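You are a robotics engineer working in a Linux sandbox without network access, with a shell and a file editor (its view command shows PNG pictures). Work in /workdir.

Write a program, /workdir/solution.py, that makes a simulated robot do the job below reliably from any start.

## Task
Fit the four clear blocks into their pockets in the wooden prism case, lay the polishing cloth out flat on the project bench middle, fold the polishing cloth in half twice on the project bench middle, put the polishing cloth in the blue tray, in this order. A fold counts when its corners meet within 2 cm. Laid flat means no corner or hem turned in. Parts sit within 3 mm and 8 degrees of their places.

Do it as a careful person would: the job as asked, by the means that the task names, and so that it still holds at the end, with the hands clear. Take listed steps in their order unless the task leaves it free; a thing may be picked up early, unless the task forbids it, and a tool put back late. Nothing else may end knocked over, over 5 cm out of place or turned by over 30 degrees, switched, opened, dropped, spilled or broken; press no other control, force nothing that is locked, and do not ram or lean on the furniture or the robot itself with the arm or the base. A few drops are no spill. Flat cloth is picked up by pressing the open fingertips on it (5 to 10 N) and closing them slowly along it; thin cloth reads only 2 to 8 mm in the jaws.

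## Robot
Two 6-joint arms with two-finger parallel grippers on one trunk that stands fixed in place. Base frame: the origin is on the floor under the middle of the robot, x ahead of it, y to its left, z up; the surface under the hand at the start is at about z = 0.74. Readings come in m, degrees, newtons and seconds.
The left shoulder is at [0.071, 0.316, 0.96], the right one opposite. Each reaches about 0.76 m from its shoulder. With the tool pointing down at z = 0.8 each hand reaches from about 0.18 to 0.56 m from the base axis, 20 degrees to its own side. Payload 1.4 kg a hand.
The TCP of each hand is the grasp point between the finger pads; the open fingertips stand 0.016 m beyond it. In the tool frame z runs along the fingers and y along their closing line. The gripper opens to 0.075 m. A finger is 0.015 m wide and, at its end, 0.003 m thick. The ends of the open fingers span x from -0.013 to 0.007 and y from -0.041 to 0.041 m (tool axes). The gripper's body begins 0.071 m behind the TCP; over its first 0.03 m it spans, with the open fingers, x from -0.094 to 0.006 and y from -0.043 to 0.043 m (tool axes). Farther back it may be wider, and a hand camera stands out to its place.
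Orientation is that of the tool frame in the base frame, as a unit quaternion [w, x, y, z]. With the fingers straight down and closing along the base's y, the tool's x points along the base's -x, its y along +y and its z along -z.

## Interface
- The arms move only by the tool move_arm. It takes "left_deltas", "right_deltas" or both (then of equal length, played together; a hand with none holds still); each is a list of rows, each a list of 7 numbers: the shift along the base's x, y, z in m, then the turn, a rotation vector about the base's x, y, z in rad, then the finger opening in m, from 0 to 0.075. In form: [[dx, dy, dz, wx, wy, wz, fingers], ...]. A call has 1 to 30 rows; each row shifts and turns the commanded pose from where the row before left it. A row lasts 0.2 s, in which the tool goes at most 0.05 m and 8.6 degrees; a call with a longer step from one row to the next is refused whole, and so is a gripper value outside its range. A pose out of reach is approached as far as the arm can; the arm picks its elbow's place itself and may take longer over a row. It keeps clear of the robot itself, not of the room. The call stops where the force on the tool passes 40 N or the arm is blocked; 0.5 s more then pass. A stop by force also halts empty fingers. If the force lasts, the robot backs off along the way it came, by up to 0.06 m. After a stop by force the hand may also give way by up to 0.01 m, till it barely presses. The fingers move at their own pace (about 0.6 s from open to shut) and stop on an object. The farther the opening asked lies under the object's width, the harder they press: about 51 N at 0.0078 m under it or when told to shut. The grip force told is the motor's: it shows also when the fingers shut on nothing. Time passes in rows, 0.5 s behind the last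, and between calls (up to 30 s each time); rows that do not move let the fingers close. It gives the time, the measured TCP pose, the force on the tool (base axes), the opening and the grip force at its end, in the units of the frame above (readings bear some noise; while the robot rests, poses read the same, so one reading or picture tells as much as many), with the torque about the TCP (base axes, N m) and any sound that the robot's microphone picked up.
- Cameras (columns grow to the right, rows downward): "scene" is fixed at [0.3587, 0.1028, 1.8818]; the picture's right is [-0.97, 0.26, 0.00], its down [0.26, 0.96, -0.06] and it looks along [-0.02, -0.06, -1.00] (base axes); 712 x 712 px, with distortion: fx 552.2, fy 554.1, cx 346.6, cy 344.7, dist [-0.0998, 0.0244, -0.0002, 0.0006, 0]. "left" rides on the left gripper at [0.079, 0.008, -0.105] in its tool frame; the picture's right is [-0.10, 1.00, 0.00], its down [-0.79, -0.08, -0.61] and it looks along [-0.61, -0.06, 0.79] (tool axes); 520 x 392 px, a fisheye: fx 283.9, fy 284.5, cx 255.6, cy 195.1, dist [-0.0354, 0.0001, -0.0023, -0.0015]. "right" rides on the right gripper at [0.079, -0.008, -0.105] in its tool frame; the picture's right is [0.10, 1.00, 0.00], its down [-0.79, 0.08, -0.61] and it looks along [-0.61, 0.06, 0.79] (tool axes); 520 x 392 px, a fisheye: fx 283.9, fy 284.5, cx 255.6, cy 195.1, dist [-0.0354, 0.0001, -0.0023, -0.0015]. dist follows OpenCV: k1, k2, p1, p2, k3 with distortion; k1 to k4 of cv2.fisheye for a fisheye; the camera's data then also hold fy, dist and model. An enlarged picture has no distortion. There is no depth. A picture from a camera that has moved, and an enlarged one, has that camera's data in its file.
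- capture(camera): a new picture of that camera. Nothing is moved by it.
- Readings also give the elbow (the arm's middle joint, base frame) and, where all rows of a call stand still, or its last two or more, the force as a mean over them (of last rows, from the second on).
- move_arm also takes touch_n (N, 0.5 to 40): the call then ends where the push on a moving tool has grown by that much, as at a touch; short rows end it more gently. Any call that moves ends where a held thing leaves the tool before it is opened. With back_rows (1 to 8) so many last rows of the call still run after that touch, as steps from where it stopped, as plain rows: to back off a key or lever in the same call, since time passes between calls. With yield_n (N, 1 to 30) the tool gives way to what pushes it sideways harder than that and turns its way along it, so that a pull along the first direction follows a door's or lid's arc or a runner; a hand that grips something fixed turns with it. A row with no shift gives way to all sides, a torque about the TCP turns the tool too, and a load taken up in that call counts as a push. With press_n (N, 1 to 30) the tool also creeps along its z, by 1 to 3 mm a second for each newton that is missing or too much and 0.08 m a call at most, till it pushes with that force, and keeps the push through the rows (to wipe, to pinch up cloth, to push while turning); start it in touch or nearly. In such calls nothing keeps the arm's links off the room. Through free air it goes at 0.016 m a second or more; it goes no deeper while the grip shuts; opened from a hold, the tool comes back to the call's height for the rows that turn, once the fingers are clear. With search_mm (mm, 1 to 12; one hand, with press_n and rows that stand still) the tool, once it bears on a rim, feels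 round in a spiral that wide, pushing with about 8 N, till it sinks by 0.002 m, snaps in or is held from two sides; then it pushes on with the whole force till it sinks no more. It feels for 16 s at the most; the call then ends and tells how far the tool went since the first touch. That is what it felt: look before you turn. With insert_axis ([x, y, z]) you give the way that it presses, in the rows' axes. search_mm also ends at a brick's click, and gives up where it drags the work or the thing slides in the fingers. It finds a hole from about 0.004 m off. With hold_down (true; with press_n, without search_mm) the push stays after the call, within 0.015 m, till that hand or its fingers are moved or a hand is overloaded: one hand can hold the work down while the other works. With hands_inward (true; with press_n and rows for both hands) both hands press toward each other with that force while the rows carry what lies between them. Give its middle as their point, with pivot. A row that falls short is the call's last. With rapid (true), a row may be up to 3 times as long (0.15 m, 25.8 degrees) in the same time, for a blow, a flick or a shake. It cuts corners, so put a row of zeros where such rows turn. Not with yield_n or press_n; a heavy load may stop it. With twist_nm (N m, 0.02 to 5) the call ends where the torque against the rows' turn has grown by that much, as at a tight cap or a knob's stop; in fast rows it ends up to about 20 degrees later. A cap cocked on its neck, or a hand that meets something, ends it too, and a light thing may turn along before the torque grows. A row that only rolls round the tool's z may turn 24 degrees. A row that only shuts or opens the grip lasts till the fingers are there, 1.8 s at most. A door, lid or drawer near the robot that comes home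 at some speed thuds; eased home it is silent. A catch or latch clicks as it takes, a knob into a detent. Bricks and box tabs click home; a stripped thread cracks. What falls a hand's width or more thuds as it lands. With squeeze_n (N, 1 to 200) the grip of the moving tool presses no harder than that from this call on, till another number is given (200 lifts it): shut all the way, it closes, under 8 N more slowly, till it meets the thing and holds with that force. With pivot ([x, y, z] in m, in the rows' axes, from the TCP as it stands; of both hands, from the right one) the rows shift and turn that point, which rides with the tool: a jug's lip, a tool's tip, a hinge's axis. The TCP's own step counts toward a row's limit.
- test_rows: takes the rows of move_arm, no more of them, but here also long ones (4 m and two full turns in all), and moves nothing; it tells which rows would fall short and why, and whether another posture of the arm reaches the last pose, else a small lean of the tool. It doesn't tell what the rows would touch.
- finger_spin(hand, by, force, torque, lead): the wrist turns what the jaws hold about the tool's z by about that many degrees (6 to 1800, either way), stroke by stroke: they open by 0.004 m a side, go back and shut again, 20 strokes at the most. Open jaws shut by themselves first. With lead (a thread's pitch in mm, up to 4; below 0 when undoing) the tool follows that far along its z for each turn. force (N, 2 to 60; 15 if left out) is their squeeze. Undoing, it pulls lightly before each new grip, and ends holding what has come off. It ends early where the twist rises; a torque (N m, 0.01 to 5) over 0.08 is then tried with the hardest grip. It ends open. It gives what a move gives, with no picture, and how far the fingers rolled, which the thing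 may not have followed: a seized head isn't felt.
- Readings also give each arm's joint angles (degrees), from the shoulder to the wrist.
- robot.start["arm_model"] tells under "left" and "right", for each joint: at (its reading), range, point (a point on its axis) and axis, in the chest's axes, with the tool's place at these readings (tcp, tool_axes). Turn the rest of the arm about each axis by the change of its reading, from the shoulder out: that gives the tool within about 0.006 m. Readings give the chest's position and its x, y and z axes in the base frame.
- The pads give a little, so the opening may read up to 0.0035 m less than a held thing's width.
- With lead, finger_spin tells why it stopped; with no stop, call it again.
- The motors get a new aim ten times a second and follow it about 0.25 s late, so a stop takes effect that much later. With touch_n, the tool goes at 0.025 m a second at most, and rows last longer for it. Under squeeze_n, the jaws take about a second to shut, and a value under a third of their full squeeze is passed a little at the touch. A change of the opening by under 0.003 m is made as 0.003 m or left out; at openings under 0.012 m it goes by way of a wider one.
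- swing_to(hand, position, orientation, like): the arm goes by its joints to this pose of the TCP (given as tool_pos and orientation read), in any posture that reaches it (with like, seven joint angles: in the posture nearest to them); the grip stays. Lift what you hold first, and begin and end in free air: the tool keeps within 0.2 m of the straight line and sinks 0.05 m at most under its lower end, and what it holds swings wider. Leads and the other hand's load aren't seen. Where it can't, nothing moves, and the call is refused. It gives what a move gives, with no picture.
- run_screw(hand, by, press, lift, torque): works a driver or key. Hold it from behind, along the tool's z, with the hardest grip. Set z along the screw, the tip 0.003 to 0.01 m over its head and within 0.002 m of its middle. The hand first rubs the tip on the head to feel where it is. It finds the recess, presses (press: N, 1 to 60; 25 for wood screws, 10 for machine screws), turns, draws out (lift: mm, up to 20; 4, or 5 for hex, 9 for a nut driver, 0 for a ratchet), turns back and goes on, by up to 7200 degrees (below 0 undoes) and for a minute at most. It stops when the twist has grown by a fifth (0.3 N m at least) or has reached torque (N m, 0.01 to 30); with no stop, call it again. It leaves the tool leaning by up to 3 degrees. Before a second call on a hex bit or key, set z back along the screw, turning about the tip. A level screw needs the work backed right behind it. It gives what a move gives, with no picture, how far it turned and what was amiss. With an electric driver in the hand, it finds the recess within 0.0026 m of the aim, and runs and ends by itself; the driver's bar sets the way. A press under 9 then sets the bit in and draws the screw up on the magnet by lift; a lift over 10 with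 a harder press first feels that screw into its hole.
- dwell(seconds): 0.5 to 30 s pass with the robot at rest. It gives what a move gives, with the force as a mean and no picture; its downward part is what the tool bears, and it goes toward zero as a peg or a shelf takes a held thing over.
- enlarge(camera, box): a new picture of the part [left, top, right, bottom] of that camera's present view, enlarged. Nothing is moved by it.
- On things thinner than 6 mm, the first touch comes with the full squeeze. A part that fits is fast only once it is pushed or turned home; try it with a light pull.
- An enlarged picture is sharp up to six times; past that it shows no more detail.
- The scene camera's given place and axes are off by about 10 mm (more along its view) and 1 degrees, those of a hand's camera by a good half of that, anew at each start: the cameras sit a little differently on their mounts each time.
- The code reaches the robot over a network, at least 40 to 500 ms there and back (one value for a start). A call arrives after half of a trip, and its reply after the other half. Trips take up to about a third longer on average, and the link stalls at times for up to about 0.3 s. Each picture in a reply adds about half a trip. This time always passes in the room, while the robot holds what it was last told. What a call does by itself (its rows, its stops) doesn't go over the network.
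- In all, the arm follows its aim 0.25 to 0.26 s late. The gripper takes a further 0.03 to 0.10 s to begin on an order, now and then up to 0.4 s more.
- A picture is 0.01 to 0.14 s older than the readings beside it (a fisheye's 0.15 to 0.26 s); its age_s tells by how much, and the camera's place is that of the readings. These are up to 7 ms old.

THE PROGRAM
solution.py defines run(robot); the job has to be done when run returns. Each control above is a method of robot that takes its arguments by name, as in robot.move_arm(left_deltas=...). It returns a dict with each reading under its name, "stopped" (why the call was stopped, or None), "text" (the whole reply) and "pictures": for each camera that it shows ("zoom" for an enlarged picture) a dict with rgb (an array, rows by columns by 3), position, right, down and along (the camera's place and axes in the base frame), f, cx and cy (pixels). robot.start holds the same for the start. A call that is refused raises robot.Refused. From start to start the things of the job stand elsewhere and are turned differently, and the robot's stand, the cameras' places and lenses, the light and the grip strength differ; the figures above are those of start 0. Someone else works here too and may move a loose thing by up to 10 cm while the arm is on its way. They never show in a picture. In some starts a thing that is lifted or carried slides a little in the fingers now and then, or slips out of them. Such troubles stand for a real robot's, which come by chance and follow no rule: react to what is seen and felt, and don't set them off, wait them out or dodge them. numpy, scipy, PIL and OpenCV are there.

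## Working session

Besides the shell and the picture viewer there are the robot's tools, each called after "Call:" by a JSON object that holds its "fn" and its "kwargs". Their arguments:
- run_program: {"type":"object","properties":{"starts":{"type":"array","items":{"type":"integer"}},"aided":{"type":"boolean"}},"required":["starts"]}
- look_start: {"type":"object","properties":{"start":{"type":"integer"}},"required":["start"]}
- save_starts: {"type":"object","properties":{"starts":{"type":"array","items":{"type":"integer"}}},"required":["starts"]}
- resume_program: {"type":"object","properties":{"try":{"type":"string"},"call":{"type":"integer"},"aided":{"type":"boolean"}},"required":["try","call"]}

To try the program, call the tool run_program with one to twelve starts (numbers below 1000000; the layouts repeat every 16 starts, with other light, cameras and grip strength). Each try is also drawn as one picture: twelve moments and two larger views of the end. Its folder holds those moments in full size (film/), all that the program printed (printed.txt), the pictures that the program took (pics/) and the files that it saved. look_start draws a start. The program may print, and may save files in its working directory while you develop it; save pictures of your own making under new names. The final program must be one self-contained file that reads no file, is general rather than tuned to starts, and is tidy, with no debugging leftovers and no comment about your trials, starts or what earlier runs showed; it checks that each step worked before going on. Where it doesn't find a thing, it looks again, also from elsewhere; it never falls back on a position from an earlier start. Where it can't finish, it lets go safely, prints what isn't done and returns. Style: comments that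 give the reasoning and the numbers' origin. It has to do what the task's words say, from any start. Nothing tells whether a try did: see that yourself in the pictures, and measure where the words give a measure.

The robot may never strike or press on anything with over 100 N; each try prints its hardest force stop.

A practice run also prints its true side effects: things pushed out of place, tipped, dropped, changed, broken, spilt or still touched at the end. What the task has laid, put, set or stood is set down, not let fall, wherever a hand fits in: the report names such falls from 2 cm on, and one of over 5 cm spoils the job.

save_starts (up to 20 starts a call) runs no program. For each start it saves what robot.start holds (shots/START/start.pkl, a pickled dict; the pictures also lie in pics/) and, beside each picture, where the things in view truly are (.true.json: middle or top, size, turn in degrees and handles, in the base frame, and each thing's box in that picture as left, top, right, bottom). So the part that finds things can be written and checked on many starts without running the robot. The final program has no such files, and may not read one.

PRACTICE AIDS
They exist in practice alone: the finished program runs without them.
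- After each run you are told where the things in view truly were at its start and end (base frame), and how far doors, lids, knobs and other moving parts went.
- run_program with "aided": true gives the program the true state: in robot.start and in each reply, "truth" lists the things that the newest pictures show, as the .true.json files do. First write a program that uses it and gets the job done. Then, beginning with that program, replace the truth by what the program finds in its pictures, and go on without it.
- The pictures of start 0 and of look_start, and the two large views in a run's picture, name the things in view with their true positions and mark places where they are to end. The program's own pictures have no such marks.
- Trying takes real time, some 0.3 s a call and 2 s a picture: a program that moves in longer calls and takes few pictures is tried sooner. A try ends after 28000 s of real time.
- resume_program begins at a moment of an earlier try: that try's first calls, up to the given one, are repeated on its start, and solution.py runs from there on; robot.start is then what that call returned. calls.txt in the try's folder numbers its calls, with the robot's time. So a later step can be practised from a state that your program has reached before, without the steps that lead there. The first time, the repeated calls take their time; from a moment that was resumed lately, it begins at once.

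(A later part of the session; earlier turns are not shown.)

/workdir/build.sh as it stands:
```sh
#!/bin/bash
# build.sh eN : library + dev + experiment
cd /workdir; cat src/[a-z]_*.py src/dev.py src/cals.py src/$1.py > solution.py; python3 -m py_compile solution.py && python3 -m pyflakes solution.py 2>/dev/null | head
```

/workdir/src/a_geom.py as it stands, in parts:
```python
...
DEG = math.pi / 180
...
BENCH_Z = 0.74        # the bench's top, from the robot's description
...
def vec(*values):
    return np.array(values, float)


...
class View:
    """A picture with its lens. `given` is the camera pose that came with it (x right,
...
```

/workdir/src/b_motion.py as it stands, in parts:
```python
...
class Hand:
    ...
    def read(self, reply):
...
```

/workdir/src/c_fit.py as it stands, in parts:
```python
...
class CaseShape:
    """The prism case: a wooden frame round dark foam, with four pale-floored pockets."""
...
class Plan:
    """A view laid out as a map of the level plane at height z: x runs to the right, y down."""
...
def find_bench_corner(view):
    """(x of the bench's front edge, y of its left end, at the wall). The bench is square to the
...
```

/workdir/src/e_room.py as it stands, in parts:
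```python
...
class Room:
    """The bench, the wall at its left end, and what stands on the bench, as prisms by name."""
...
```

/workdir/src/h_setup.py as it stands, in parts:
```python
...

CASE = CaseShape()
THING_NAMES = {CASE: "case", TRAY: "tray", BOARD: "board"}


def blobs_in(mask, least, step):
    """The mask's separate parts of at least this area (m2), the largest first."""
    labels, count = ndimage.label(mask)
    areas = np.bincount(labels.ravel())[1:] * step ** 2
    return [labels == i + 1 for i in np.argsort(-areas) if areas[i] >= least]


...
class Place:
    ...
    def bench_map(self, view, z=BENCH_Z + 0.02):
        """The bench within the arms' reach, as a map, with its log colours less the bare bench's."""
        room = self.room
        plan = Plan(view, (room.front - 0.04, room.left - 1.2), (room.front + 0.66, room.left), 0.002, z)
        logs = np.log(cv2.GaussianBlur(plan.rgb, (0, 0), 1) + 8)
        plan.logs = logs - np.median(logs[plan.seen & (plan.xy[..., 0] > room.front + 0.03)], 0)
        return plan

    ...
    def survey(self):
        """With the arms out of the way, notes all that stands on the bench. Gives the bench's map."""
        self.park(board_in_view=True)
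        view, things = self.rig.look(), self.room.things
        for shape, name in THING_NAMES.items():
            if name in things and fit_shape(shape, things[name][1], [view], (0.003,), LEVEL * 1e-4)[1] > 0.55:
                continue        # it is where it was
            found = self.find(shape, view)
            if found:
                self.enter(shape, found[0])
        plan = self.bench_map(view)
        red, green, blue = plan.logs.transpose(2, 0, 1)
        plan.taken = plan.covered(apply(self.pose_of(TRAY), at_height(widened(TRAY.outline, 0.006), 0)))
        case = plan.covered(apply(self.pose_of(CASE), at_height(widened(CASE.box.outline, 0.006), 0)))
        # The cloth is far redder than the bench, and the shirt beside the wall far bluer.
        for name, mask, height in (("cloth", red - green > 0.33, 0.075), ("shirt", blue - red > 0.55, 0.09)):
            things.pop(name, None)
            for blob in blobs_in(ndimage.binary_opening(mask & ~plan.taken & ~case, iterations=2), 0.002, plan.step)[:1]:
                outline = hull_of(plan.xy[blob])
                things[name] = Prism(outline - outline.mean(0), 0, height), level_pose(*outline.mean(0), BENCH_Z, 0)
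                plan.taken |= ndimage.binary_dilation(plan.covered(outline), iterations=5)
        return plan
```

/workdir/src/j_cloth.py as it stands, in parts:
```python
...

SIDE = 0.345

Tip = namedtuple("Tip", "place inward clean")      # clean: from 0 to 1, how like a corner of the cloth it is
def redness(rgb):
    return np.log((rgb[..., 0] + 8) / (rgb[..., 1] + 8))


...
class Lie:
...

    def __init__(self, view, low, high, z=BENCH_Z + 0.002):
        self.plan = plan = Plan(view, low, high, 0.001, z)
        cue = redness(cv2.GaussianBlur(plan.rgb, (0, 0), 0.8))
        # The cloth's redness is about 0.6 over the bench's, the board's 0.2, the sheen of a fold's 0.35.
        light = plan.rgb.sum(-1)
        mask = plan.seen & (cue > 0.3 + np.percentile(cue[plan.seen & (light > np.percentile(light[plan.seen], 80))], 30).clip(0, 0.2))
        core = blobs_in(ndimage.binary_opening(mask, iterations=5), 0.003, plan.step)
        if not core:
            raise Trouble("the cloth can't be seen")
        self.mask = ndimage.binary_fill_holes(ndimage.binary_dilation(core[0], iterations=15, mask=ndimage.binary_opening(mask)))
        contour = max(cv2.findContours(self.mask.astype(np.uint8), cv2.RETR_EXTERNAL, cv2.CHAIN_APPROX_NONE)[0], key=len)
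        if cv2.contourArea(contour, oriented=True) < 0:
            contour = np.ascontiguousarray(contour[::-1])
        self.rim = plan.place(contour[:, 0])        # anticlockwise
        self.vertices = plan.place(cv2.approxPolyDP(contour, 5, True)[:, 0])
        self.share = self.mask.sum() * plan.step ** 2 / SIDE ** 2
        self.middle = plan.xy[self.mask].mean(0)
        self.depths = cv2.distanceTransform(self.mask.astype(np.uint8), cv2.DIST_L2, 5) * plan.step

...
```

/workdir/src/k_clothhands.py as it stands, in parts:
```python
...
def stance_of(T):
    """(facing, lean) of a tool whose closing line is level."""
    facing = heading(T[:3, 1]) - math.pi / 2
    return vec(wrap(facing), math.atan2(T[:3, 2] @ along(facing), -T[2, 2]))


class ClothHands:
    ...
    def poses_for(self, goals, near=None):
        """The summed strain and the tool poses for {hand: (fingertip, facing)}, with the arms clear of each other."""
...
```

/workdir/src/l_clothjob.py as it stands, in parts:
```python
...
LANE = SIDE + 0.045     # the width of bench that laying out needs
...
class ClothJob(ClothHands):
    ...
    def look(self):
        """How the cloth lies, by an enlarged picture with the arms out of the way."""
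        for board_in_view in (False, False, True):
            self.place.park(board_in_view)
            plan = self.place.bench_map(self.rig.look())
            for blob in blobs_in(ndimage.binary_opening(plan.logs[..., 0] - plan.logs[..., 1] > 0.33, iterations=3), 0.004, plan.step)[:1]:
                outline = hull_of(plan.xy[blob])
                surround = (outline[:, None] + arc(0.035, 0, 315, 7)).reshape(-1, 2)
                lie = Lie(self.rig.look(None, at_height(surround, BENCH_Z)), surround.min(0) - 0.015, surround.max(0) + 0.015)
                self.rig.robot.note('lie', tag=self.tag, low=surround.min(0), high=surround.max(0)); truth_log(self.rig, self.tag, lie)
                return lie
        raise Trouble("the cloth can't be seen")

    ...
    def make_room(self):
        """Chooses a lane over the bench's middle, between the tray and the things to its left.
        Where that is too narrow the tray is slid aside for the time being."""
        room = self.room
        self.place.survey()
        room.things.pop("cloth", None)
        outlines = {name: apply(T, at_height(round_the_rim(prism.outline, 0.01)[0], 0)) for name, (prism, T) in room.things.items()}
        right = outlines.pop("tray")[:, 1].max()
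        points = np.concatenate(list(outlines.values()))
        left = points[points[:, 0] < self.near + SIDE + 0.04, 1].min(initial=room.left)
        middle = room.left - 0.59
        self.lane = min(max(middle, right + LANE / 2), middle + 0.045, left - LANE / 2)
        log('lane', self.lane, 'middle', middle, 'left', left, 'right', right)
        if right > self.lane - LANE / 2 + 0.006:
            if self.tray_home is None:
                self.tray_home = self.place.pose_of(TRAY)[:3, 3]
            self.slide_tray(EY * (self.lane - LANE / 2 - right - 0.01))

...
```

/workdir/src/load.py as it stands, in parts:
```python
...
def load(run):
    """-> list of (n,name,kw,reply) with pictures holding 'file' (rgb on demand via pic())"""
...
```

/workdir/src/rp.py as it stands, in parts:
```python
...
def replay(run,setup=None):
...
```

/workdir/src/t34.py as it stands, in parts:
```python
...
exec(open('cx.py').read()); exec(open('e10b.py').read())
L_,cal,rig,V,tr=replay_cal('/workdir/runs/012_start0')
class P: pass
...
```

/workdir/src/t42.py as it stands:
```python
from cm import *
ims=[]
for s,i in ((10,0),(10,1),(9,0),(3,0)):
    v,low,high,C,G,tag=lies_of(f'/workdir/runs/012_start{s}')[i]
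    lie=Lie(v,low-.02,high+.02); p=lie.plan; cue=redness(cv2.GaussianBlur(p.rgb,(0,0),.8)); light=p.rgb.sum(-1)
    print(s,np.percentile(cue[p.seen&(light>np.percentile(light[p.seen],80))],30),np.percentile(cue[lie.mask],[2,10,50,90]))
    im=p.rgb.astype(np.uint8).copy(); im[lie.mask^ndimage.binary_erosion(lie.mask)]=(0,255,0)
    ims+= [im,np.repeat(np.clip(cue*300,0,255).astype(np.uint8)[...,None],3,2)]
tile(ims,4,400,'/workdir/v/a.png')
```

View /workdir/v/a.png

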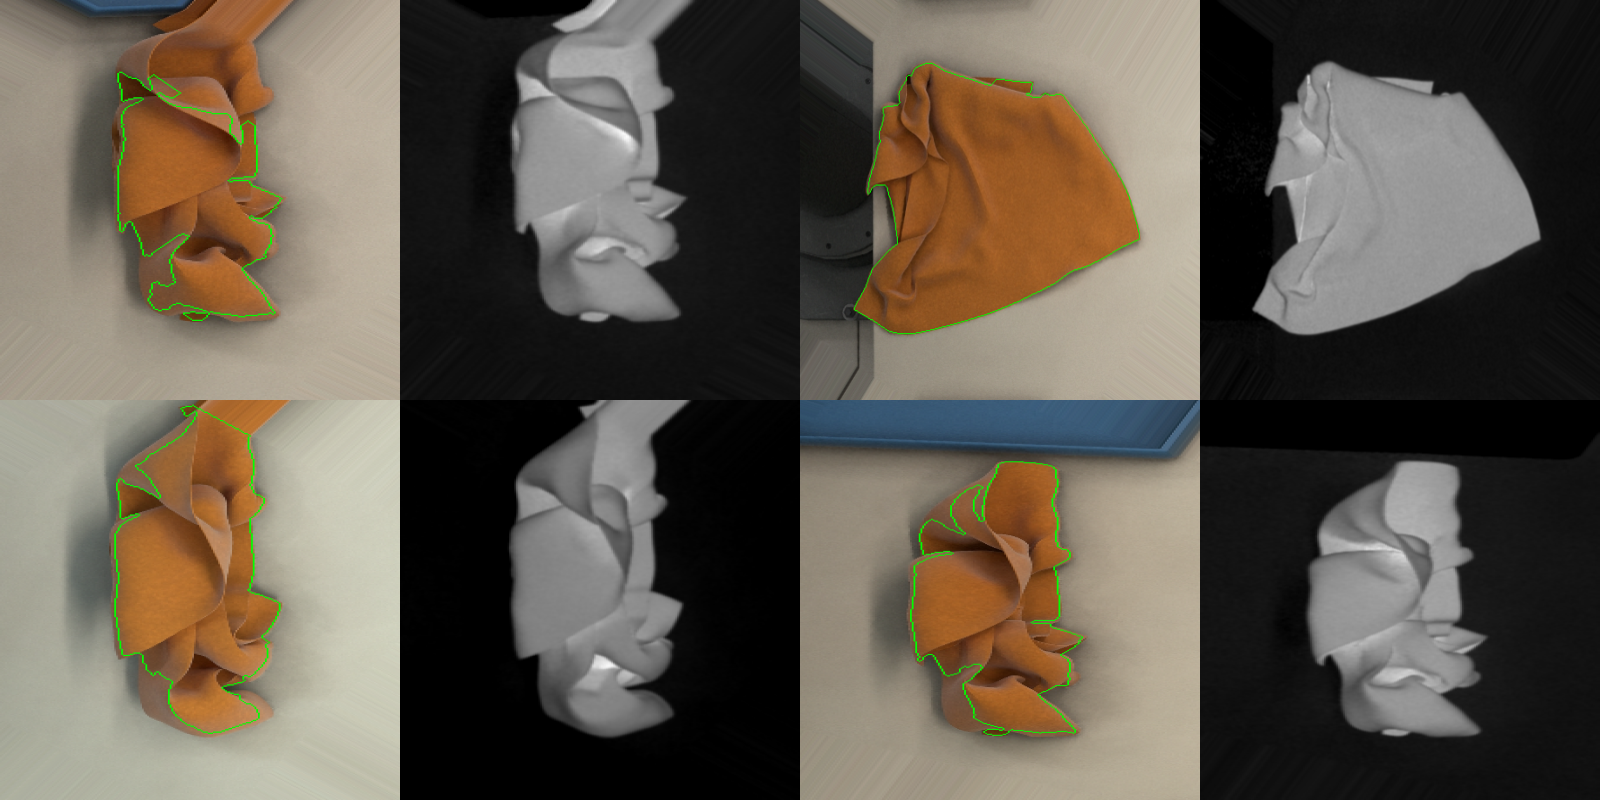

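```bash
cd /workdir/src && ls ../shots | tr '\n' ' '; cat > t43.py <<'E'
from rp import *
import pickle
for s in sorted(map(int,os.listdir('/workdir/shots')))[:24]:
    st=pickle.load(open(f'/workdir/shots/{s}/start.pkl','rb')); v=View(st['pictures']['scene'])
    T=json.load(open(glob.glob(f'/workdir/shots/{s}/pics/*scene*.true.json')[0])); T=T if isinstance(T,list) else T.get('things',T); T={t['name']:t for t in T}
    cue=redness(cv2.GaussianBlur(v.rgb.astype(np.float32),(0,0),.7))
    def box(n): 
        if n not in T: return np.zeros(1)
        l,t,r,b=map(int,T[n]['box']); return cue[max(t,0):b,max(l,0):r].ravel()
    f,l=find_bench_corner(v); p=Plan(v,(f+.03,l-1.15),(f+.6,l),.004); ref=np.median(redness(p.rgb)[p.seen])
    c=box('polishing cloth')-ref
    print(s,'ref %.2f'%ref,'cloth',np.percentile(c[c>.1],[5,15,50,90]).round(2) if (c>.1).any() else None,'board',(np.percentile(box('prism board'),[50,90,99])-ref).round(2),'case',(np.percentile(box('wooden prism case'),[90,97,99.5])-ref).round(2),'bench',(np.percentile(redness(p.rgb)[p.seen],[25,75])-ref).round(2))
E
python3 t43.py
```

```text
0 1 10 11 12 13 14 15 2 3 4 5 6 7 8 9 0 ref 0.04 cloth [0.17 0.3  0.42 0.49] board [0.09 0.13 0.15] case [0.16 0.2  0.21] bench [-0.03  0.01]
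1 ref 0.05 cloth [0.18 0.28 0.44 0.51] board [0.03 0.12 0.16] case [0.14 0.21 0.25] bench [-0.03  0.01]
2 ref 0.05 cloth [0.16 0.27 0.41 0.49] board [0.   0.11 0.12] case [0.11 0.18 0.21] bench [-0.03  0.01]
3 ref 0.04 cloth [0.17 0.28 0.43 0.51] board [0.04 0.12 0.14] case [0.11 0.19 0.21] bench [-0.02  0.01]
4 ref 0.03 cloth [0.16 0.28 0.42 0.48] board [0.07 0.12 0.13] case [0.15 0.19 0.21] bench [-0.05  0.01]
5 ref 0.05 cloth [0.18 0.3  0.43 0.49] board [0.06 0.13 0.14] case [0.18 0.21 0.22] bench [-0.03  0.01]
6 ref 0.02 cloth [0.17 0.31 0.43 0.5 ] board [0.08 0.13 0.14] case [0.11 0.19 0.22] bench [-0.03  0.01]
7 ref 0.11 cloth [0.17 0.29 0.43 0.49] board [0.02 0.13 0.23] case [0.16 0.22 0.28] bench [-0.04  0.01]
8 ref 0.06 cloth [0.17 0.29 0.44 0.51] board [0.06 0.13 0.14] case [0.12 0.21 0.23] bench [-0.01  0.01]
9 ref -0.01 cloth [0.15 0.26 0.42 0.5 ] board [0.02 0.12 0.14] case [0.14 0.25 0.29] bench [-0.04  0.01]
10 ref 0.04 cloth [0.17 0.28 0.43 0.5 ] board [0.04 0.14 0.17] case [0.13 0.2  0.22] bench [-0.03  0.01]
11 ref 0.06 cloth [0.16 0.28 0.44 0.51] board [0.04 0.13 0.14] case [0.19 0.24 0.27] bench [-0.04  0.01]
12 ref 0.06 cloth [0.18 0.29 0.44 0.52] board [0.1  0.13 0.14] case [0.12 0.19 0.21] bench [-0.03  0.01]
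13 ref 0.05 cloth [0.16 0.26 0.42 0.49] board [0.05 0.13 0.21] case [0.14 0.22 0.27] bench [-0.03  0.01]
14 ref 0.08 cloth [0.17 0.28 0.43 0.5 ] board [0.02 0.12 0.19] case [0.13 0.19 0.21] bench [-0.05  0.01]
15 ref 0.07 cloth [0.17 0.29 0.43 0.5 ] board [0.02 0.12 0.14] case [0.1  0.19 0.22] bench [-0.01  0.02]
```

```bash
cd /workdir && python3 - <<'E'
p='src/j_cloth.py'; s=open(p).read()
a=s.index("    def __init__(self, view, low, high"); b=s.index("        core = blobs_in(")
s=s[:a]+'''    def __init__(self, view, low, high, bare=0.05):
        """`bare` is the redness of the bench."""
        self.plan = plan = Plan(view, low, high, 0.001, BENCH_Z + 0.002)
        mask = plan.seen & (redness(cv2.GaussianBlur(plan.rgb, (0, 0), 0.8)) > bare + CLOTH_RED)
'''+s[b:]
s=s.replace("SIDE = 0.345\n","SIDE = 0.345\n")
open(p,'w').write(s)
p='src/h_setup.py'; s=open(p).read()
s=s.replace("CASE = CaseShape()\n","CASE = CaseShape()\nCLOTH_RED = 0.21      # the cloth's redness is 0.43 over the bench's, the sheen on its folds' 0.25, the board's 0.13\n")
s=s.replace("""        plan.logs = logs - np.median(logs[plan.seen & (plan.xy[..., 0] > room.front + 0.03)], 0)
""","""        plan.bare = np.median(logs[plan.seen & (plan.xy[..., 0] > room.front + 0.03)], 0)
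        plan.logs = logs - plan.bare
""")
s=s.replace("red - green > 0.33","red - green > CLOTH_RED")
open(p,'w').write(s)
p='src/l_clothjob.py'; s=open(p).read()
s=s.replace("plan.logs[..., 0] - plan.logs[..., 1] > 0.33","plan.logs[..., 0] - plan.logs[..., 1] > CLOTH_RED")
s=s.replace("surround.min(0) - 0.015, surround.max(0) + 0.015)","surround.min(0) - 0.015, surround.max(0) + 0.015, plan.bare[0] - plan.bare[1])")
open(p,'w').write(s)
E
cd src; python3 t42.py; cat > t44.py <<'E'
# dry run of the lay stations: strain along them
from rp import *
rig,V,tr=replay('/workdir/runs/012_start0'); L,R=rig.hands
class P: pass
for front,lane in ((.15,.16),(.15,.28),(.2,.19),(.25,.09),(.25,.16)):
    p=P(); p.rig=rig; p.room=Room(front,lane+.59); ch=ClothHands(p); near=max(.26,front+.03)
    for tw in (0,25,-25):
        row=[]
        for x,z in ((.33,.39),(.215,.375),(.215,.35),(.28,.315),(near+.333,.004),(.45,.39),(near+.37,.375),(near+.305,.315),(near+.012,.004)):
            st,G=ch.poses_for({h:(vec(x,lane+h.sign*.15,BENCH_Z+z),tw*DEG) for h in (R,L)}); row.append('%4.1f[%s]'%(st,' '.join('%d,%d'%tuple(stance_of(T)/DEG) for T in G.values())))
        print(front,lane,tw,' '.join(row))
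E
python3 t44.py
```

```text
10 0.056940295 [0.2848 0.3435 0.493  0.5652]
10 0.047033064 [0.3665 0.472  0.504  0.5269]
9 -0.0013223147 [0.2697 0.315  0.4358 0.5017]
3 0.057167813 [0.2886 0.3443 0.4894 0.5574]
0.15 0.16 0  1.5[17,43 0,36]  3.7[45,35 2,48]  3.1[42,30 2,43]  0.6[12,31 0,26]  0.4[2,35 0,13]  1.7[0,54 0,36]  4.0[6,72 0,59]  1.8[0,57 0,35]  0.5[0,-8 0,-8]
0.15 0.16 25  1.2[31,39 18,39]  2.2[45,35 9,49]  1.7[44,30 13,45]  0.4[25,27 22,27]  0.3[25,32 25,15]  1.4[25,48 22,39]  4.2[22,68 8,61]  1.5[27,49 25,36]  0.5[25,-8 25,-8]
0.15 0.16 -25  2.6[0,53 -20,42]  5.7[-67,-41 -4,49]  4.7[-63,-44 -8,45]  1.5[0,39 -20,27]  0.8[-9,39 -24,15]  2.4[-8,59 -20,39]  5.3[-2,75 -8,61]  2.4[-9,60 -24,39]  0.5[-24,-8 -24,-8]
0.15 0.28 0  2.4[25,53 4,38]  5.8[60,39 17,47]  5.2[58,35 15,41]  1.2[21,39 0,27] 55.5[33,48 0,17]  3.0[27,60 2,39]  5.8[27,83 0,59]  3.0[6,72 0,39]  0.5[-2,-8 0,-8]
0.15 0.28 25  1.6[27,53 25,36]  2.6[61,39 31,40]  2.2[58,35 27,36]  0.6[27,36 25,24] 54.3[35,48 25,17]  2.2[27,61 25,39]  5.4[31,83 8,61]  2.4[31,63 25,39]  0.9[9,-4 25,-8]
0.15 0.28 -25  4.2[0,72 -5,43] 63.9[29,45 13,50] 61.6[35,38 9,45]  3.0[0,61 -11,34] 58.4[22,49 -22,18]  4.3[0,75 -24,49]  7.7[17,87 -8,61]  4.5[-8,83 -24,45]  0.5[-24,-8 -24,-8]
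0.2 0.19 0  1.6[8,50 2,36]  4.5[52,35 8,48]  3.7[47,29 8,42]  0.7[11,34 0,26]  0.6[4,38 0,15]  2.0[0,59 0,36]  4.1[18,72 0,54]  2.0[0,61 2,35]  0.5[0,-8 0,-8]
0.2 0.19 25  1.2[27,42 22,39]  2.2[52,35 18,48]  1.7[49,29 18,42]  0.4[27,27 22,26]  0.5[29,35 25,15]  1.5[25,50 25,39]  3.8[25,72 22,57]  1.6[27,53 25,36]  0.5[25,-8 25,-8]
0.2 0.19 -25  2.9[0,57 -20,44]  5.8[-58,-52 4,49]  4.8[-60,-41 0,45]  1.8[0,44 -20,31]  1.5[4,38 -24,15]  2.8[-4,61 -22,42]  5.4[-5,83 -24,60]  2.8[-2,61 -24,39]  0.5[-24,-8 -24,-8]
0.25 0.09 0  1.3[6,44 0,39]  2.5[27,39 -10,48]  1.9[25,35 -9,43]  0.5[4,31 0,26]  0.3[0,31 0,18]  1.3[0,45 -1,36]  3.8[0,70 0,59]  1.5[2,50 0,39]  0.2[0,-2 0,-2]
0.25 0.09 25  1.3[27,36 17,43]  2.9[29,38 -8,50]  2.2[29,33 -4,45]  0.5[25,24 17,31]  0.3[25,29 25,20]  1.3[25,42 21,42]  3.7[25,65 15,61]  1.6[25,48 25,44]  0.2[27,-2 27,-2]
0.25 0.09 -25  2.1[-4,49 -24,39]  4.4[27,39 -22,45]  3.8[22,35 -22,41]  1.1[-5,39 -24,26]  0.6[-24,39 -24,20]  1.8[-9,49 -24,39]  4.4[-5,72 -24,60]  2.2[-4,52 -22,40]  0.2[-27,-2 -27,-2]
0.25 0.16 0  1.5[17,43 0,36]  3.7[45,35 2,48]  3.1[42,30 2,43]  0.6[12,31 0,26]  0.6[2,39 0,18]  1.7[0,54 0,36]  4.3[18,72 0,59]  2.0[0,59 0,39]  0.2[0,-2 0,-2]
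0.25 0.16 25  1.2[31,39 18,39]  2.2[45,35 9,49]  1.7[44,30 13,45]  0.4[25,27 22,27]  0.5[25,36 25,18]  1.4[25,48 22,39]  4.0[25,72 22,61]  1.8[27,53 25,42]  0.2[27,-2 27,-2]
0.25 0.16 -25  2.6[0,53 -20,42]  5.7[-67,-41 -4,49]  4.7[-63,-44 -8,45]  1.5[0,39 -20,27]  1.2[-4,41 -22,18]  2.4[-8,59 -20,39]  5.3[-8,83 -20,61]  2.8[-4,61 -24,42]  0.2[-27,-2 -27,-2]
```

View /workdir/v/a.png

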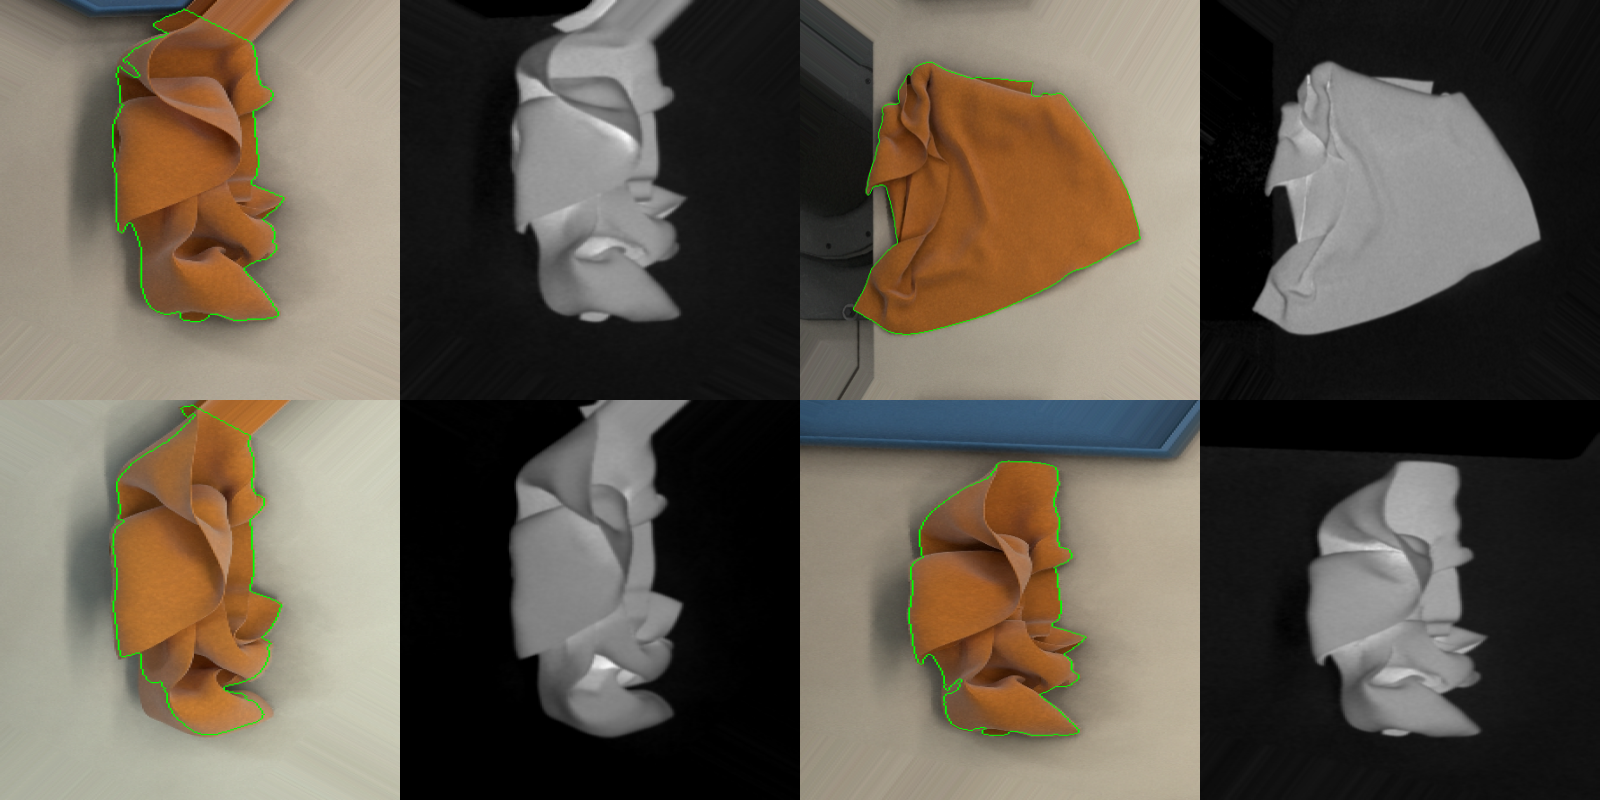

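```bash
cd /workdir && python3 - <<'E'
p='src/l_clothjob.py'; s=open(p).read()
s=s.replace("""        self.lane = min(max(middle, right + LANE / 2), middle + 0.045, left - LANE / 2)
""","""        # Both arms reach best at y = 0.12, and no farther than to 0.23; the cloth keeps within 4 cm of the middle.
        self.lane = min(np.clip(np.clip(right + LANE / 2, 0.12, 0.23), middle - 0.04, middle + 0.04), left - LANE / 2)
""")
open(p,'w').write(s)
E
./build.sh e26
```

```text
(no output)
```

Call:
{"fn": "run_program", "kwargs": {"starts": [0,1,2,3,4,5,6,7,9,10,12,13], "aided": true}}

```text
start 0: the program ran to its end; ended at 465 s after 137 calls; force stops 0; side effects: none; picture: runs/035_start0/film.png
truly, at the start (base frame, m): wooden prism case middle [0.608, 0.378, 0.75], turned 172.0 degrees; triangular prism middle [0.346, 0.395, 0.765], turned -70.0 degrees; half-round block middle [0.266, 0.523, 0.754], turned -86.0 degrees; oblong block middle [0.436, 0.367, 0.765], turned -126.0 degrees; round block middle [0.458, 0.475, 0.759], turned -96.0 degrees; polishing cloth middle [0.446, 0.063, 0.764], its own corners [[0.435, 0.18, 0.741], [0.477, 0.101, 0.741], [0.435, -0.082, 0.741], [0.411, 0.116, 0.776]], 17% lying open; cloth tray top [0.451, -0.242, 0.744], turned -96.0 degrees; prism board middle [0.369, 0.438, 0.746], turned -90.0 degrees; blue tray middle [0.451, -0.242, 0.752], turned -96.0 degrees
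truly, at the end (base frame, m): wooden prism case middle [0.608, 0.378, 0.75], turned 172.0 degrees; triangular prism middle [0.346, 0.395, 0.765], turned -70.0 degrees; half-round block middle [0.266, 0.523, 0.754], turned -86.0 degrees; oblong block middle [0.436, 0.367, 0.765], turned -126.0 degrees; round block middle [0.458, 0.475, 0.759], turned -96.0 degrees; polishing cloth middle [0.447, 0.105, 0.746], its own corners [[0.301, 0.233, 0.741], [0.63, 0.244, 0.741], [0.545, -0.046, 0.741], [0.297, -0.008, 0.741]], 77% lying open; project bench middle top [0.49, 0.108, 0.74], turned -90.0 degrees; cloth tray top [0.451, -0.242, 0.744], turned -96.0 degrees; prism board middle [0.369, 0.438, 0.746], turned -90.0 degrees; blue tray middle [0.451, -0.242, 0.752], turned -96.0 degrees

start 1: the program ran to its end; ended at 527 s after 143 calls; force stops 0; side effects: none; picture: runs/035_start1/film.png
truly, at the start (base frame, m): wooden prism case middle [0.455, 0.56, 0.75], turned -88.0 degrees; triangular prism middle [0.246, 0.497, 0.765], turned -73.0 degrees; half-round block middle [0.185, 0.591, 0.759], turned 32.0 degrees; oblong block middle [0.307, 0.492, 0.765], turned -101.0 degrees; round block middle [0.308, 0.582, 0.765], turned -93.0 degrees; polishing cloth middle [0.346, 0.164, 0.765], its own corners [[0.335, 0.28, 0.741], [0.378, 0.201, 0.741], [0.335, 0.019, 0.741], [0.312, 0.217, 0.777]], 17% lying open; project bench middle top [0.39, 0.208, 0.74], turned -90.0 degrees; cloth tray top [0.323, -0.115, 0.744], turned -101.0 degrees; blue tray middle [0.323, -0.115, 0.752], turned -101.0 degrees; prism board middle [0.271, 0.538, 0.746], turned -93.0 degrees
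truly, at the end (base frame, m): wooden prism case middle [0.455, 0.56, 0.75], turned -88.0 degrees; triangular prism middle [0.246, 0.497, 0.765], turned -73.0 degrees; half-round block middle [0.185, 0.591, 0.759], turned 32.0 degrees; oblong block middle [0.307, 0.492, 0.765], turned -101.0 degrees; round block middle [0.308, 0.582, 0.765], turned -93.0 degrees; polishing cloth middle [0.418, 0.237, 0.744], its own corners [[0.258, 0.066, 0.741], [0.529, 0.119, 0.748], [0.549, 0.402, 0.741], [0.31, 0.368, 0.741]], 78% lying open; project bench middle top [0.39, 0.208, 0.74], turned -90.0 degrees; cloth tray top [0.323, -0.115, 0.744], turned -101.0 degrees; prism board middle [0.271, 0.538, 0.746], turned -93.0 degrees; blue tray middle [0.323, -0.115, 0.752], turned -101.0 degrees

start 2: the program ran to its end; ended at 599 s after 172 calls; force stops 0; side effects: none; picture: runs/035_start2/film.png
truly, at the start (base frame, m): wooden prism case middle [0.528, 0.671, 0.75], turned -106.0 degrees; triangular prism middle [0.285, 0.493, 0.765], turned -63.0 degrees; half-round block middle [0.293, 0.572, 0.765], turned 27.0 degrees; oblong block middle [0.346, 0.498, 0.765], turned -91.0 degrees; round block middle [0.369, 0.593, 0.765], turned 111.0 degrees; polishing cloth middle [0.396, 0.213, 0.764], its own corners [[0.385, 0.33, 0.741], [0.427, 0.251, 0.741], [0.385, 0.068, 0.741], [0.361, 0.266, 0.776]], 17% lying open; project bench middle top [0.44, 0.258, 0.74], turned -90.0 degrees; cloth tray top [0.411, -0.144, 0.744], turned -91.0 degrees; prism board middle [0.303, 0.538, 0.746], turned -83.0 degrees; blue tray middle [0.411, -0.144, 0.752], turned -91.0 degrees
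truly, at the end (base frame, m): wooden prism case middle [0.528, 0.671, 0.75], turned -106.0 degrees; triangular prism middle [0.285, 0.493, 0.765], turned -63.0 degrees; half-round block middle [0.293, 0.572, 0.765], turned 27.0 degrees; oblong block middle [0.346, 0.498, 0.765], turned -91.0 degrees; round block middle [0.369, 0.593, 0.765], turned 111.0 degrees; polishing cloth middle [0.408, -0.126, 0.747], its own corners [[0.492, -0.036, 0.745], [0.488, -0.037, 0.75], [0.474, -0.031, 0.75], [0.504, -0.079, 0.751]], 28% lying open; project bench middle top [0.44, 0.258, 0.74], turned -90.0 degrees; cloth tray top [0.411, -0.144, 0.744], turned -91.0 degrees; prism board middle [0.303, 0.538, 0.746], turned -83.0 degrees

start 3: the program ran to its end; ended at 406 s after 132 calls; force stops 0; side effects: none; picture: runs/035_start3/film.png
truly, at the start (base frame, m): wooden prism case middle [0.478, 0.462, 0.75], turned -102.0 degrees; triangular prism middle [0.244, 0.5, 0.765], turned -72.0 degrees; half-round block middle [0.33, 0.569, 0.765], turned -129.0 degrees; oblong block middle [0.162, 0.577, 0.754], turned -91.0 degrees; round block middle [0.332, 0.5, 0.765], turned -171.0 degrees; polishing cloth middle [0.346, 0.163, 0.764], its own corners [[0.335, 0.28, 0.741], [0.377, 0.201, 0.741], [0.335, 0.018, 0.741], [0.311, 0.216, 0.776]], 17% lying open; project bench middle top [0.39, 0.208, 0.74], turned -90.0 degrees; cloth tray top [0.33, -0.138, 0.744], turned -86.0 degrees; blue tray middle [0.33, -0.138, 0.752], turned -86.0 degrees; prism board middle [0.268, 0.542, 0.746], turned -92.0 degrees
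truly, at the end (base frame, m): wooden prism case middle [0.478, 0.462, 0.75], turned -102.0 degrees; triangular prism middle [0.244, 0.5, 0.765], turned -72.0 degrees; half-round block middle [0.33, 0.569, 0.765], turned -129.0 degrees; oblong block middle [0.162, 0.577, 0.754], turned -91.0 degrees; round block middle [0.332, 0.5, 0.765], turned -171.0 degrees; polishing cloth middle [0.429, 0.154, 0.745], its own corners [[0.27, 0.312, 0.741], [0.569, 0.329, 0.742], [0.571, 0.055, 0.741], [0.322, 0.062, 0.741]], 78% lying open; project bench middle top [0.39, 0.208, 0.74], turned -90.0 degrees; cloth tray top [0.331, -0.171, 0.744], turned -87.0 degrees; blue tray middle [0.331, -0.171, 0.752], turned -87.0 degrees; prism board middle [0.268, 0.542, 0.746], turned -92.0 degrees; blue t-shirt middle [0.689, 0.686, 0.775], its own corners (two of the hem, then the upper outer ends) [[0.608, 0.69, 0.742], [0.684, 0.708, 0.741], [0.705, 0.587, 0.741], [0.628, 0.759, 0.743]], the middle of its top edge [0.781, 0.633, 0.742], 17% lying open; rag tub middle [0.755, -0.304, 0.775], turned -93.0 degrees

start 4: the program ran to its end; ended at 549 s after 196 calls; force stops 0; side effects: none; picture: runs/035_start4/film.png
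truly, at the start (base frame, m): wooden prism case middle [0.574, 0.419, 0.75], turned -19.0 degrees; triangular prism middle [0.32, 0.508, 0.765], turned -160.0 degrees; half-round block middle [0.412, 0.485, 0.765], turned 93.0 degrees; oblong block middle [0.408, 0.405, 0.765], turned -91.0 degrees; round block middle [0.407, 0.585, 0.76], turned 27.0 degrees; polishing cloth middle [0.446, 0.113, 0.764], its own corners [[0.435, 0.23, 0.741], [0.477, 0.151, 0.741], [0.435, -0.032, 0.741], [0.411, 0.166, 0.776]], 17% lying open; cloth tray top [0.437, -0.179, 0.744], turned -104.0 degrees; prism board middle [0.353, 0.484, 0.746], turned -92.0 degrees; blue tray middle [0.437, -0.179, 0.752], turned -104.0 degrees
truly, at the end (base frame, m): wooden prism case middle [0.574, 0.419, 0.75], turned -19.0 degrees; triangular prism middle [0.32, 0.508, 0.765], turned -160.0 degrees; half-round block middle [0.412, 0.485, 0.765], turned 93.0 degrees; oblong block middle [0.408, 0.405, 0.765], turned -91.0 degrees; round block middle [0.407, 0.585, 0.76], turned 27.0 degrees; polishing cloth middle [0.419, 0.121, 0.746], its own corners [[0.279, 0.285, 0.741], [0.317, -0.007, 0.744], [0.561, -0.048, 0.747], [0.575, 0.29, 0.745]], 78% lying open; project bench middle top [0.49, 0.158, 0.74], turned -90.0 degrees; cloth tray top [0.436, -0.221, 0.744], turned -103.0 degrees; prism board middle [0.353, 0.484, 0.746], turned -92.0 degrees; blue tray middle [0.436, -0.221, 0.752], turned -103.0 degrees

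start 5: the program ran to its end; ended at 662 s after 197 calls; force stops 0; side effects: none; picture: runs/035_start5/film.png
truly, at the start (base frame, m): wooden prism case middle [0.569, 0.393, 0.75], turned -80.0 degrees; triangular prism middle [0.347, 0.398, 0.765], turned -70.0 degrees; half-round block middle [0.286, 0.491, 0.761], turned 172.0 degrees; oblong block middle [0.436, 0.389, 0.765], turned -114.0 degrees; round block middle [0.377, 0.498, 0.765], turned 6.0 degrees; polishing cloth middle [0.446, 0.064, 0.765], its own corners [[0.435, 0.18, 0.741], [0.478, 0.1, 0.741], [0.422, -0.05, 0.749], [0.41, 0.113, 0.775]], 16% lying open; project bench middle top [0.49, 0.108, 0.74], turned -90.0 degrees; cloth tray top [0.425, -0.159, 0.744], turned -96.0 degrees; prism board middle [0.37, 0.44, 0.746], turned -90.0 degrees; blue tray middle [0.425, -0.159, 0.752], turned -96.0 degrees
truly, at the end (base frame, m): wooden prism case middle [0.569, 0.393, 0.75], turned -80.0 degrees; triangular prism middle [0.347, 0.398, 0.765], turned -70.0 degrees; half-round block middle [0.286, 0.491, 0.761], turned 172.0 degrees; oblong block middle [0.436, 0.389, 0.765], turned -114.0 degrees; round block middle [0.377, 0.498, 0.765], turned 6.0 degrees; polishing cloth middle [0.43, -0.157, 0.748], its own corners [[0.505, -0.077, 0.745], [0.507, -0.112, 0.75], [0.545, -0.107, 0.745], [0.524, -0.081, 0.747]], 28% lying open; project bench middle top [0.49, 0.108, 0.74], turned -90.0 degrees; cloth tray top [0.427, -0.158, 0.744], turned -96.0 degrees; prism board middle [0.37, 0.44, 0.746], turned -90.0 degrees

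start 6: the program ran to its end; ended at 629 s after 208 calls; force stops 0; side effects: none; picture: runs/035_start6/film.png
truly, at the start (base frame, m): wooden prism case middle [0.467, 0.598, 0.75], turned -123.0 degrees; triangular prism middle [0.224, 0.535, 0.765], turned -74.0 degrees; half-round block middle [0.212, 0.602, 0.765], turned -23.0 degrees; oblong block middle [0.284, 0.528, 0.765], turned -102.0 degrees; round block middle [0.288, 0.618, 0.765], turned -94.0 degrees; polishing cloth middle [0.346, 0.213, 0.764], its own corners [[0.335, 0.33, 0.741], [0.377, 0.251, 0.741], [0.335, 0.068, 0.741], [0.311, 0.266, 0.776]], 17% lying open; cloth tray top [0.317, -0.072, 0.744], turned -96.0 degrees; prism board middle [0.25, 0.575, 0.746], turned -94.0 degrees; blue tray middle [0.317, -0.072, 0.752], turned -96.0 degrees
truly, at the end (base frame, m): wooden prism case middle [0.467, 0.598, 0.75], turned -123.0 degrees; triangular prism middle [0.224, 0.535, 0.765], turned -74.0 degrees; half-round block middle [0.212, 0.602, 0.765], turned -23.0 degrees; oblong block middle [0.284, 0.528, 0.765], turned -102.0 degrees; round block middle [0.288, 0.618, 0.765], turned -94.0 degrees; polishing cloth middle [0.446, 0.231, 0.743], its own corners [[0.266, 0.395, 0.741], [0.32, 0.072, 0.741], [0.632, 0.073, 0.741], [0.603, 0.35, 0.752]], 89% lying open; project bench middle top [0.39, 0.258, 0.74], turned -90.0 degrees; cloth tray top [0.314, -0.114, 0.744], turned -96.0 degrees; rag tub middle [0.733, -0.158, 0.775], turned -92.0 degrees; blue tray middle [0.314, -0.114, 0.752], turned -96.0 degrees; blue t-shirt middle [0.689, 0.736, 0.775], its own corners (two of the hem, then the upper outer ends) [[0.608, 0.74, 0.742], [0.684, 0.758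, 0.741], [0.705, 0.637, 0.741], [0.628, 0.809, 0.743]], the middle of its top edge [0.781, 0.683, 0.742], 17% lying open; prism board middle [0.25, 0.575, 0.746], turned -94.0 degrees

start 7: the program ran to its end; ended at 20 s after 9 calls; force stops 0; side effects: none; picture: runs/035_start7/film.png
truly, at the start (base frame, m): wooden prism case middle [0.571, 0.495, 0.75], turned 68.0 degrees; triangular prism middle [0.361, 0.336, 0.762], turned 66.0 degrees; half-round block middle [0.35, 0.434, 0.765], turned -88.0 degrees; oblong block middle [0.438, 0.352, 0.765], turned 93.0 degrees; round block middle [0.424, 0.466, 0.765], turned 161.0 degrees; polishing cloth middle [0.445, 0.066, 0.766], its own corners [[0.434, 0.179, 0.744], [0.477, 0.101, 0.741], [0.42, -0.048, 0.766], [0.412, 0.118, 0.773]], 15% lying open; project bench middle top [0.49, 0.108, 0.74], turned -90.0 degrees; cloth tray top [0.425, -0.175, 0.744], turned -83.0 degrees; prism board middle [0.369, 0.438, 0.746], turned -90.0 degrees; blue tray middle [0.425, -0.175, 0.752], turned -83.0 degrees
truly, at the end (base frame, m): wooden prism case middle [0.571, 0.495, 0.75], turned 68.0 degrees; triangular prism middle [0.361, 0.336, 0.762], turned 66.0 degrees; half-round block middle [0.35, 0.434, 0.765], turned -88.0 degrees; oblong block middle [0.438, 0.352, 0.765], turned 93.0 degrees; round block middle [0.424, 0.466, 0.765], turned 161.0 degrees; polishing cloth middle [0.445, 0.066, 0.766], its own corners [[0.434, 0.179, 0.744], [0.477, 0.101, 0.741], [0.42, -0.048, 0.766], [0.412, 0.118, 0.773]], 15% lying open; project bench middle top [0.49, 0.108, 0.74], turned -90.0 degrees; cloth tray top [0.425, -0.175, 0.744], turned -83.0 degrees; prism board middle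 [0.369, 0.438, 0.746], turned -90.0 degrees

start 9: the program ran to its end; ended at 501 s after 147 calls; force stops 0; side effects: none; picture: runs/035_start9/film.png
truly, at the start (base frame, m): wooden prism case middle [0.45, 0.683, 0.75], turned -87.0 degrees; triangular prism middle [0.246, 0.545, 0.765], turned -70.0 degrees; half-round block middle [0.211, 0.679, 0.765], turned -20.0 degrees; oblong block middle [0.307, 0.543, 0.765], turned -98.0 degrees; round block middle [0.287, 0.654, 0.765], turned 90.0 degrees; polishing cloth middle [0.346, 0.213, 0.764], its own corners [[0.335, 0.33, 0.741], [0.377, 0.251, 0.741], [0.335, 0.068, 0.741], [0.311, 0.266, 0.776]], 17% lying open; project bench middle top [0.39, 0.258, 0.74], turned -90.0 degrees; cloth tray top [0.309, -0.127, 0.744], turned -91.0 degrees; prism board middle [0.269, 0.588, 0.746], turned -90.0 degrees; blue tray middle [0.309, -0.127, 0.752], turned -91.0 degrees
truly, at the end (base frame, m): wooden prism case middle [0.45, 0.683, 0.75], turned -87.0 degrees; triangular prism middle [0.246, 0.545, 0.765], turned -70.0 degrees; half-round block middle [0.211, 0.679, 0.765], turned -20.0 degrees; oblong block middle [0.307, 0.543, 0.765], turned -98.0 degrees; round block middle [0.287, 0.654, 0.765], turned 90.0 degrees; polishing cloth middle [0.429, 0.204, 0.745], its own corners [[0.283, 0.373, 0.742], [0.574, 0.372, 0.746], [0.581, 0.054, 0.741], [0.297, 0.051, 0.742]], 81% lying open; project bench middle top [0.39, 0.258, 0.74], turned -90.0 degrees; cloth tray top [0.309, -0.127, 0.744], turned -91.0 degrees; blue tray middle [0.309, -0.127, 0.752], turned -91.0 degrees; prism board middle [0.269, 0.588, 0.746], turned -90.0 degrees

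start 10: the program ran to its end; ended at 17 s after 9 calls; force stops 0; side effects: none; picture: runs/035_start10/film.png
truly, at the start (base frame, m): wooden prism case middle [0.568, 0.445, 0.75], turned -100.0 degrees; triangular prism middle [0.346, 0.395, 0.765], turned -70.0 degrees; half-round block middle [0.263, 0.474, 0.754], turned -98.0 degrees; oblong block middle [0.439, 0.54, 0.762], turned -99.0 degrees; round block middle [0.36, 0.483, 0.765], turned 114.0 degrees; polishing cloth middle [0.446, 0.065, 0.765], its own corners [[0.435, 0.18, 0.741], [0.478, 0.101, 0.741], [0.422, -0.059, 0.752], [0.41, 0.115, 0.773]], 16% lying open; project bench middle top [0.49, 0.108, 0.74], turned -90.0 degrees; cloth tray top [0.417, -0.199, 0.744], turned -93.0 degrees; prism board middle [0.369, 0.438, 0.746], turned -90.0 degrees; blue tray middle [0.417, -0.199, 0.752], turned -93.0 degrees
truly, at the end (base frame, m): wooden prism case middle [0.568, 0.445, 0.75], turned -100.0 degrees; triangular prism middle [0.346, 0.395, 0.765], turned -70.0 degrees; half-round block middle [0.263, 0.474, 0.754], turned -98.0 degrees; oblong block middle [0.439, 0.54, 0.762], turned -99.0 degrees; round block middle [0.36, 0.483, 0.765], turned 114.0 degrees; polishing cloth middle [0.446, 0.065, 0.765], its own corners [[0.435, 0.18, 0.741], [0.478, 0.101, 0.741], [0.422, -0.059, 0.752], [0.41, 0.115, 0.773]], 16% lying open; project bench middle top [0.49, 0.108, 0.74], turned -90.0 degrees; cloth tray top [0.417, -0.199, 0.744], turned -93.0 degrees; prism board middle [0.369, 0.438, 0.746], turned -90.0 degrees

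start 12: the program ran to its end; ended at 473 s after 158 calls; force stops 0; side effects: cloth tray was pushed out of place; picture: runs/035_start12/film.png
truly, at the start (base frame, m): wooden prism case middle [0.515, 0.494, 0.75], turned 67.0 degrees; triangular prism middle [0.356, 0.711, 0.753], turned 7.0 degrees; half-round block middle [0.271, 0.621, 0.765], turned 178.0 degrees; oblong block middle [0.231, 0.68, 0.761], turned 2.0 degrees; round block middle [0.354, 0.633, 0.765], turned -90.0 degrees; polishing cloth middle [0.395, 0.214, 0.766], its own corners [[0.385, 0.33, 0.741], [0.428, 0.251, 0.741], [0.391, 0.075, 0.745], [0.36, 0.265, 0.772]], 16% lying open; project bench middle top [0.44, 0.258, 0.74], turned -90.0 degrees; cloth tray top [0.371, -0.008, 0.744], turned -89.0 degrees; blue tray middle [0.371, -0.008, 0.752], turned -89.0 degrees; prism board middle [0.319, 0.588, 0.746], turned -90.0 degrees
truly, at the end (base frame, m): wooden prism case middle [0.515, 0.494, 0.75], turned 67.0 degrees; triangular prism middle [0.356, 0.711, 0.753], turned 7.0 degrees; half-round block middle [0.271, 0.621, 0.765], turned 178.0 degrees; oblong block middle [0.231, 0.68, 0.761], turned 2.0 degrees; round block middle [0.354, 0.633, 0.765], turned -90.0 degrees; polishing cloth middle [0.4, 0.17, 0.745], its own corners [[0.533, -0.015, 0.741], [0.537, 0.293, 0.741], [0.252, 0.358, 0.741], [0.262, 0.02, 0.741]], 77% lying open; project bench middle top [0.44, 0.258, 0.74], turned -90.0 degrees; cloth tray top [0.373, -0.143, 0.744], turned -89.0 degrees; blue tray middle [0.373, -0.143, 0.752], turned -89.0 degrees; prism board middle [0.319, 0.588, 0.746], turned -90.0 degrees

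start 13: the program ran to its end; ended at 650 s after 220 calls; force stops 1, the hardest at 40 N; side effects: none; picture: runs/035_start13/film.png
truly, at the start (base frame, m): wooden prism case middle [0.499, 0.6, 0.75], turned 177.0 degrees; triangular prism middle [0.264, 0.546, 0.765], turned -115.0 degrees; half-round block middle [0.314, 0.644, 0.758], turned 6.0 degrees; oblong block middle [0.372, 0.458, 0.765], turned 179.0 degrees; round block middle [0.236, 0.639, 0.759], turned -176.0 degrees; polishing cloth middle [0.396, 0.166, 0.765], its own corners [[0.385, 0.28, 0.741], [0.427, 0.201, 0.741], [0.373, 0.042, 0.754], [0.36, 0.216, 0.774]], 16% lying open; project bench middle top [0.44, 0.208, 0.74], turned -90.0 degrees; cloth tray top [0.382, -0.097, 0.744], turned -100.0 degrees; blue tray middle [0.382, -0.097, 0.752], turned -100.0 degrees; prism board middle [0.319, 0.538, 0.746], turned -90.0 degrees
truly, at the end (base frame, m): wooden prism case middle [0.499, 0.6, 0.75], turned 177.0 degrees; triangular prism middle [0.264, 0.546, 0.765], turned -115.0 degrees; half-round block middle [0.314, 0.644, 0.758], turned 6.0 degrees; oblong block middle [0.372, 0.458, 0.765], turned 179.0 degrees; round block middle [0.236, 0.639, 0.759], turned -176.0 degrees; polishing cloth middle [0.449, 0.24, 0.745], its own corners [[0.301, 0.419, 0.744], [0.587, 0.384, 0.752], [0.612, 0.076, 0.745], [0.291, 0.084, 0.748]], 81% lying open; project bench middle top [0.44, 0.208, 0.74], turned -90.0 degrees; cloth tray top [0.379, -0.12, 0.744], turned -100.0 degrees; blue tray middle [0.379, -0.12, 0.752], turned -100.0 degrees; prism board middle [0.319, 0.538, 0.746], turned -90.0 degrees; blue t-shirt middle [0.739, 0.686, 0.775], its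 own corners (two of the hem, then the upper outer ends) [[0.658, 0.69, 0.742], [0.734, 0.708, 0.741], [0.755, 0.587, 0.741], [0.678, 0.759, 0.743]], the middle of its top edge [0.831, 0.633, 0.742], 17% lying open; rag tub middle [0.694, -0.269, 0.775], turned -87.0 degrees
```

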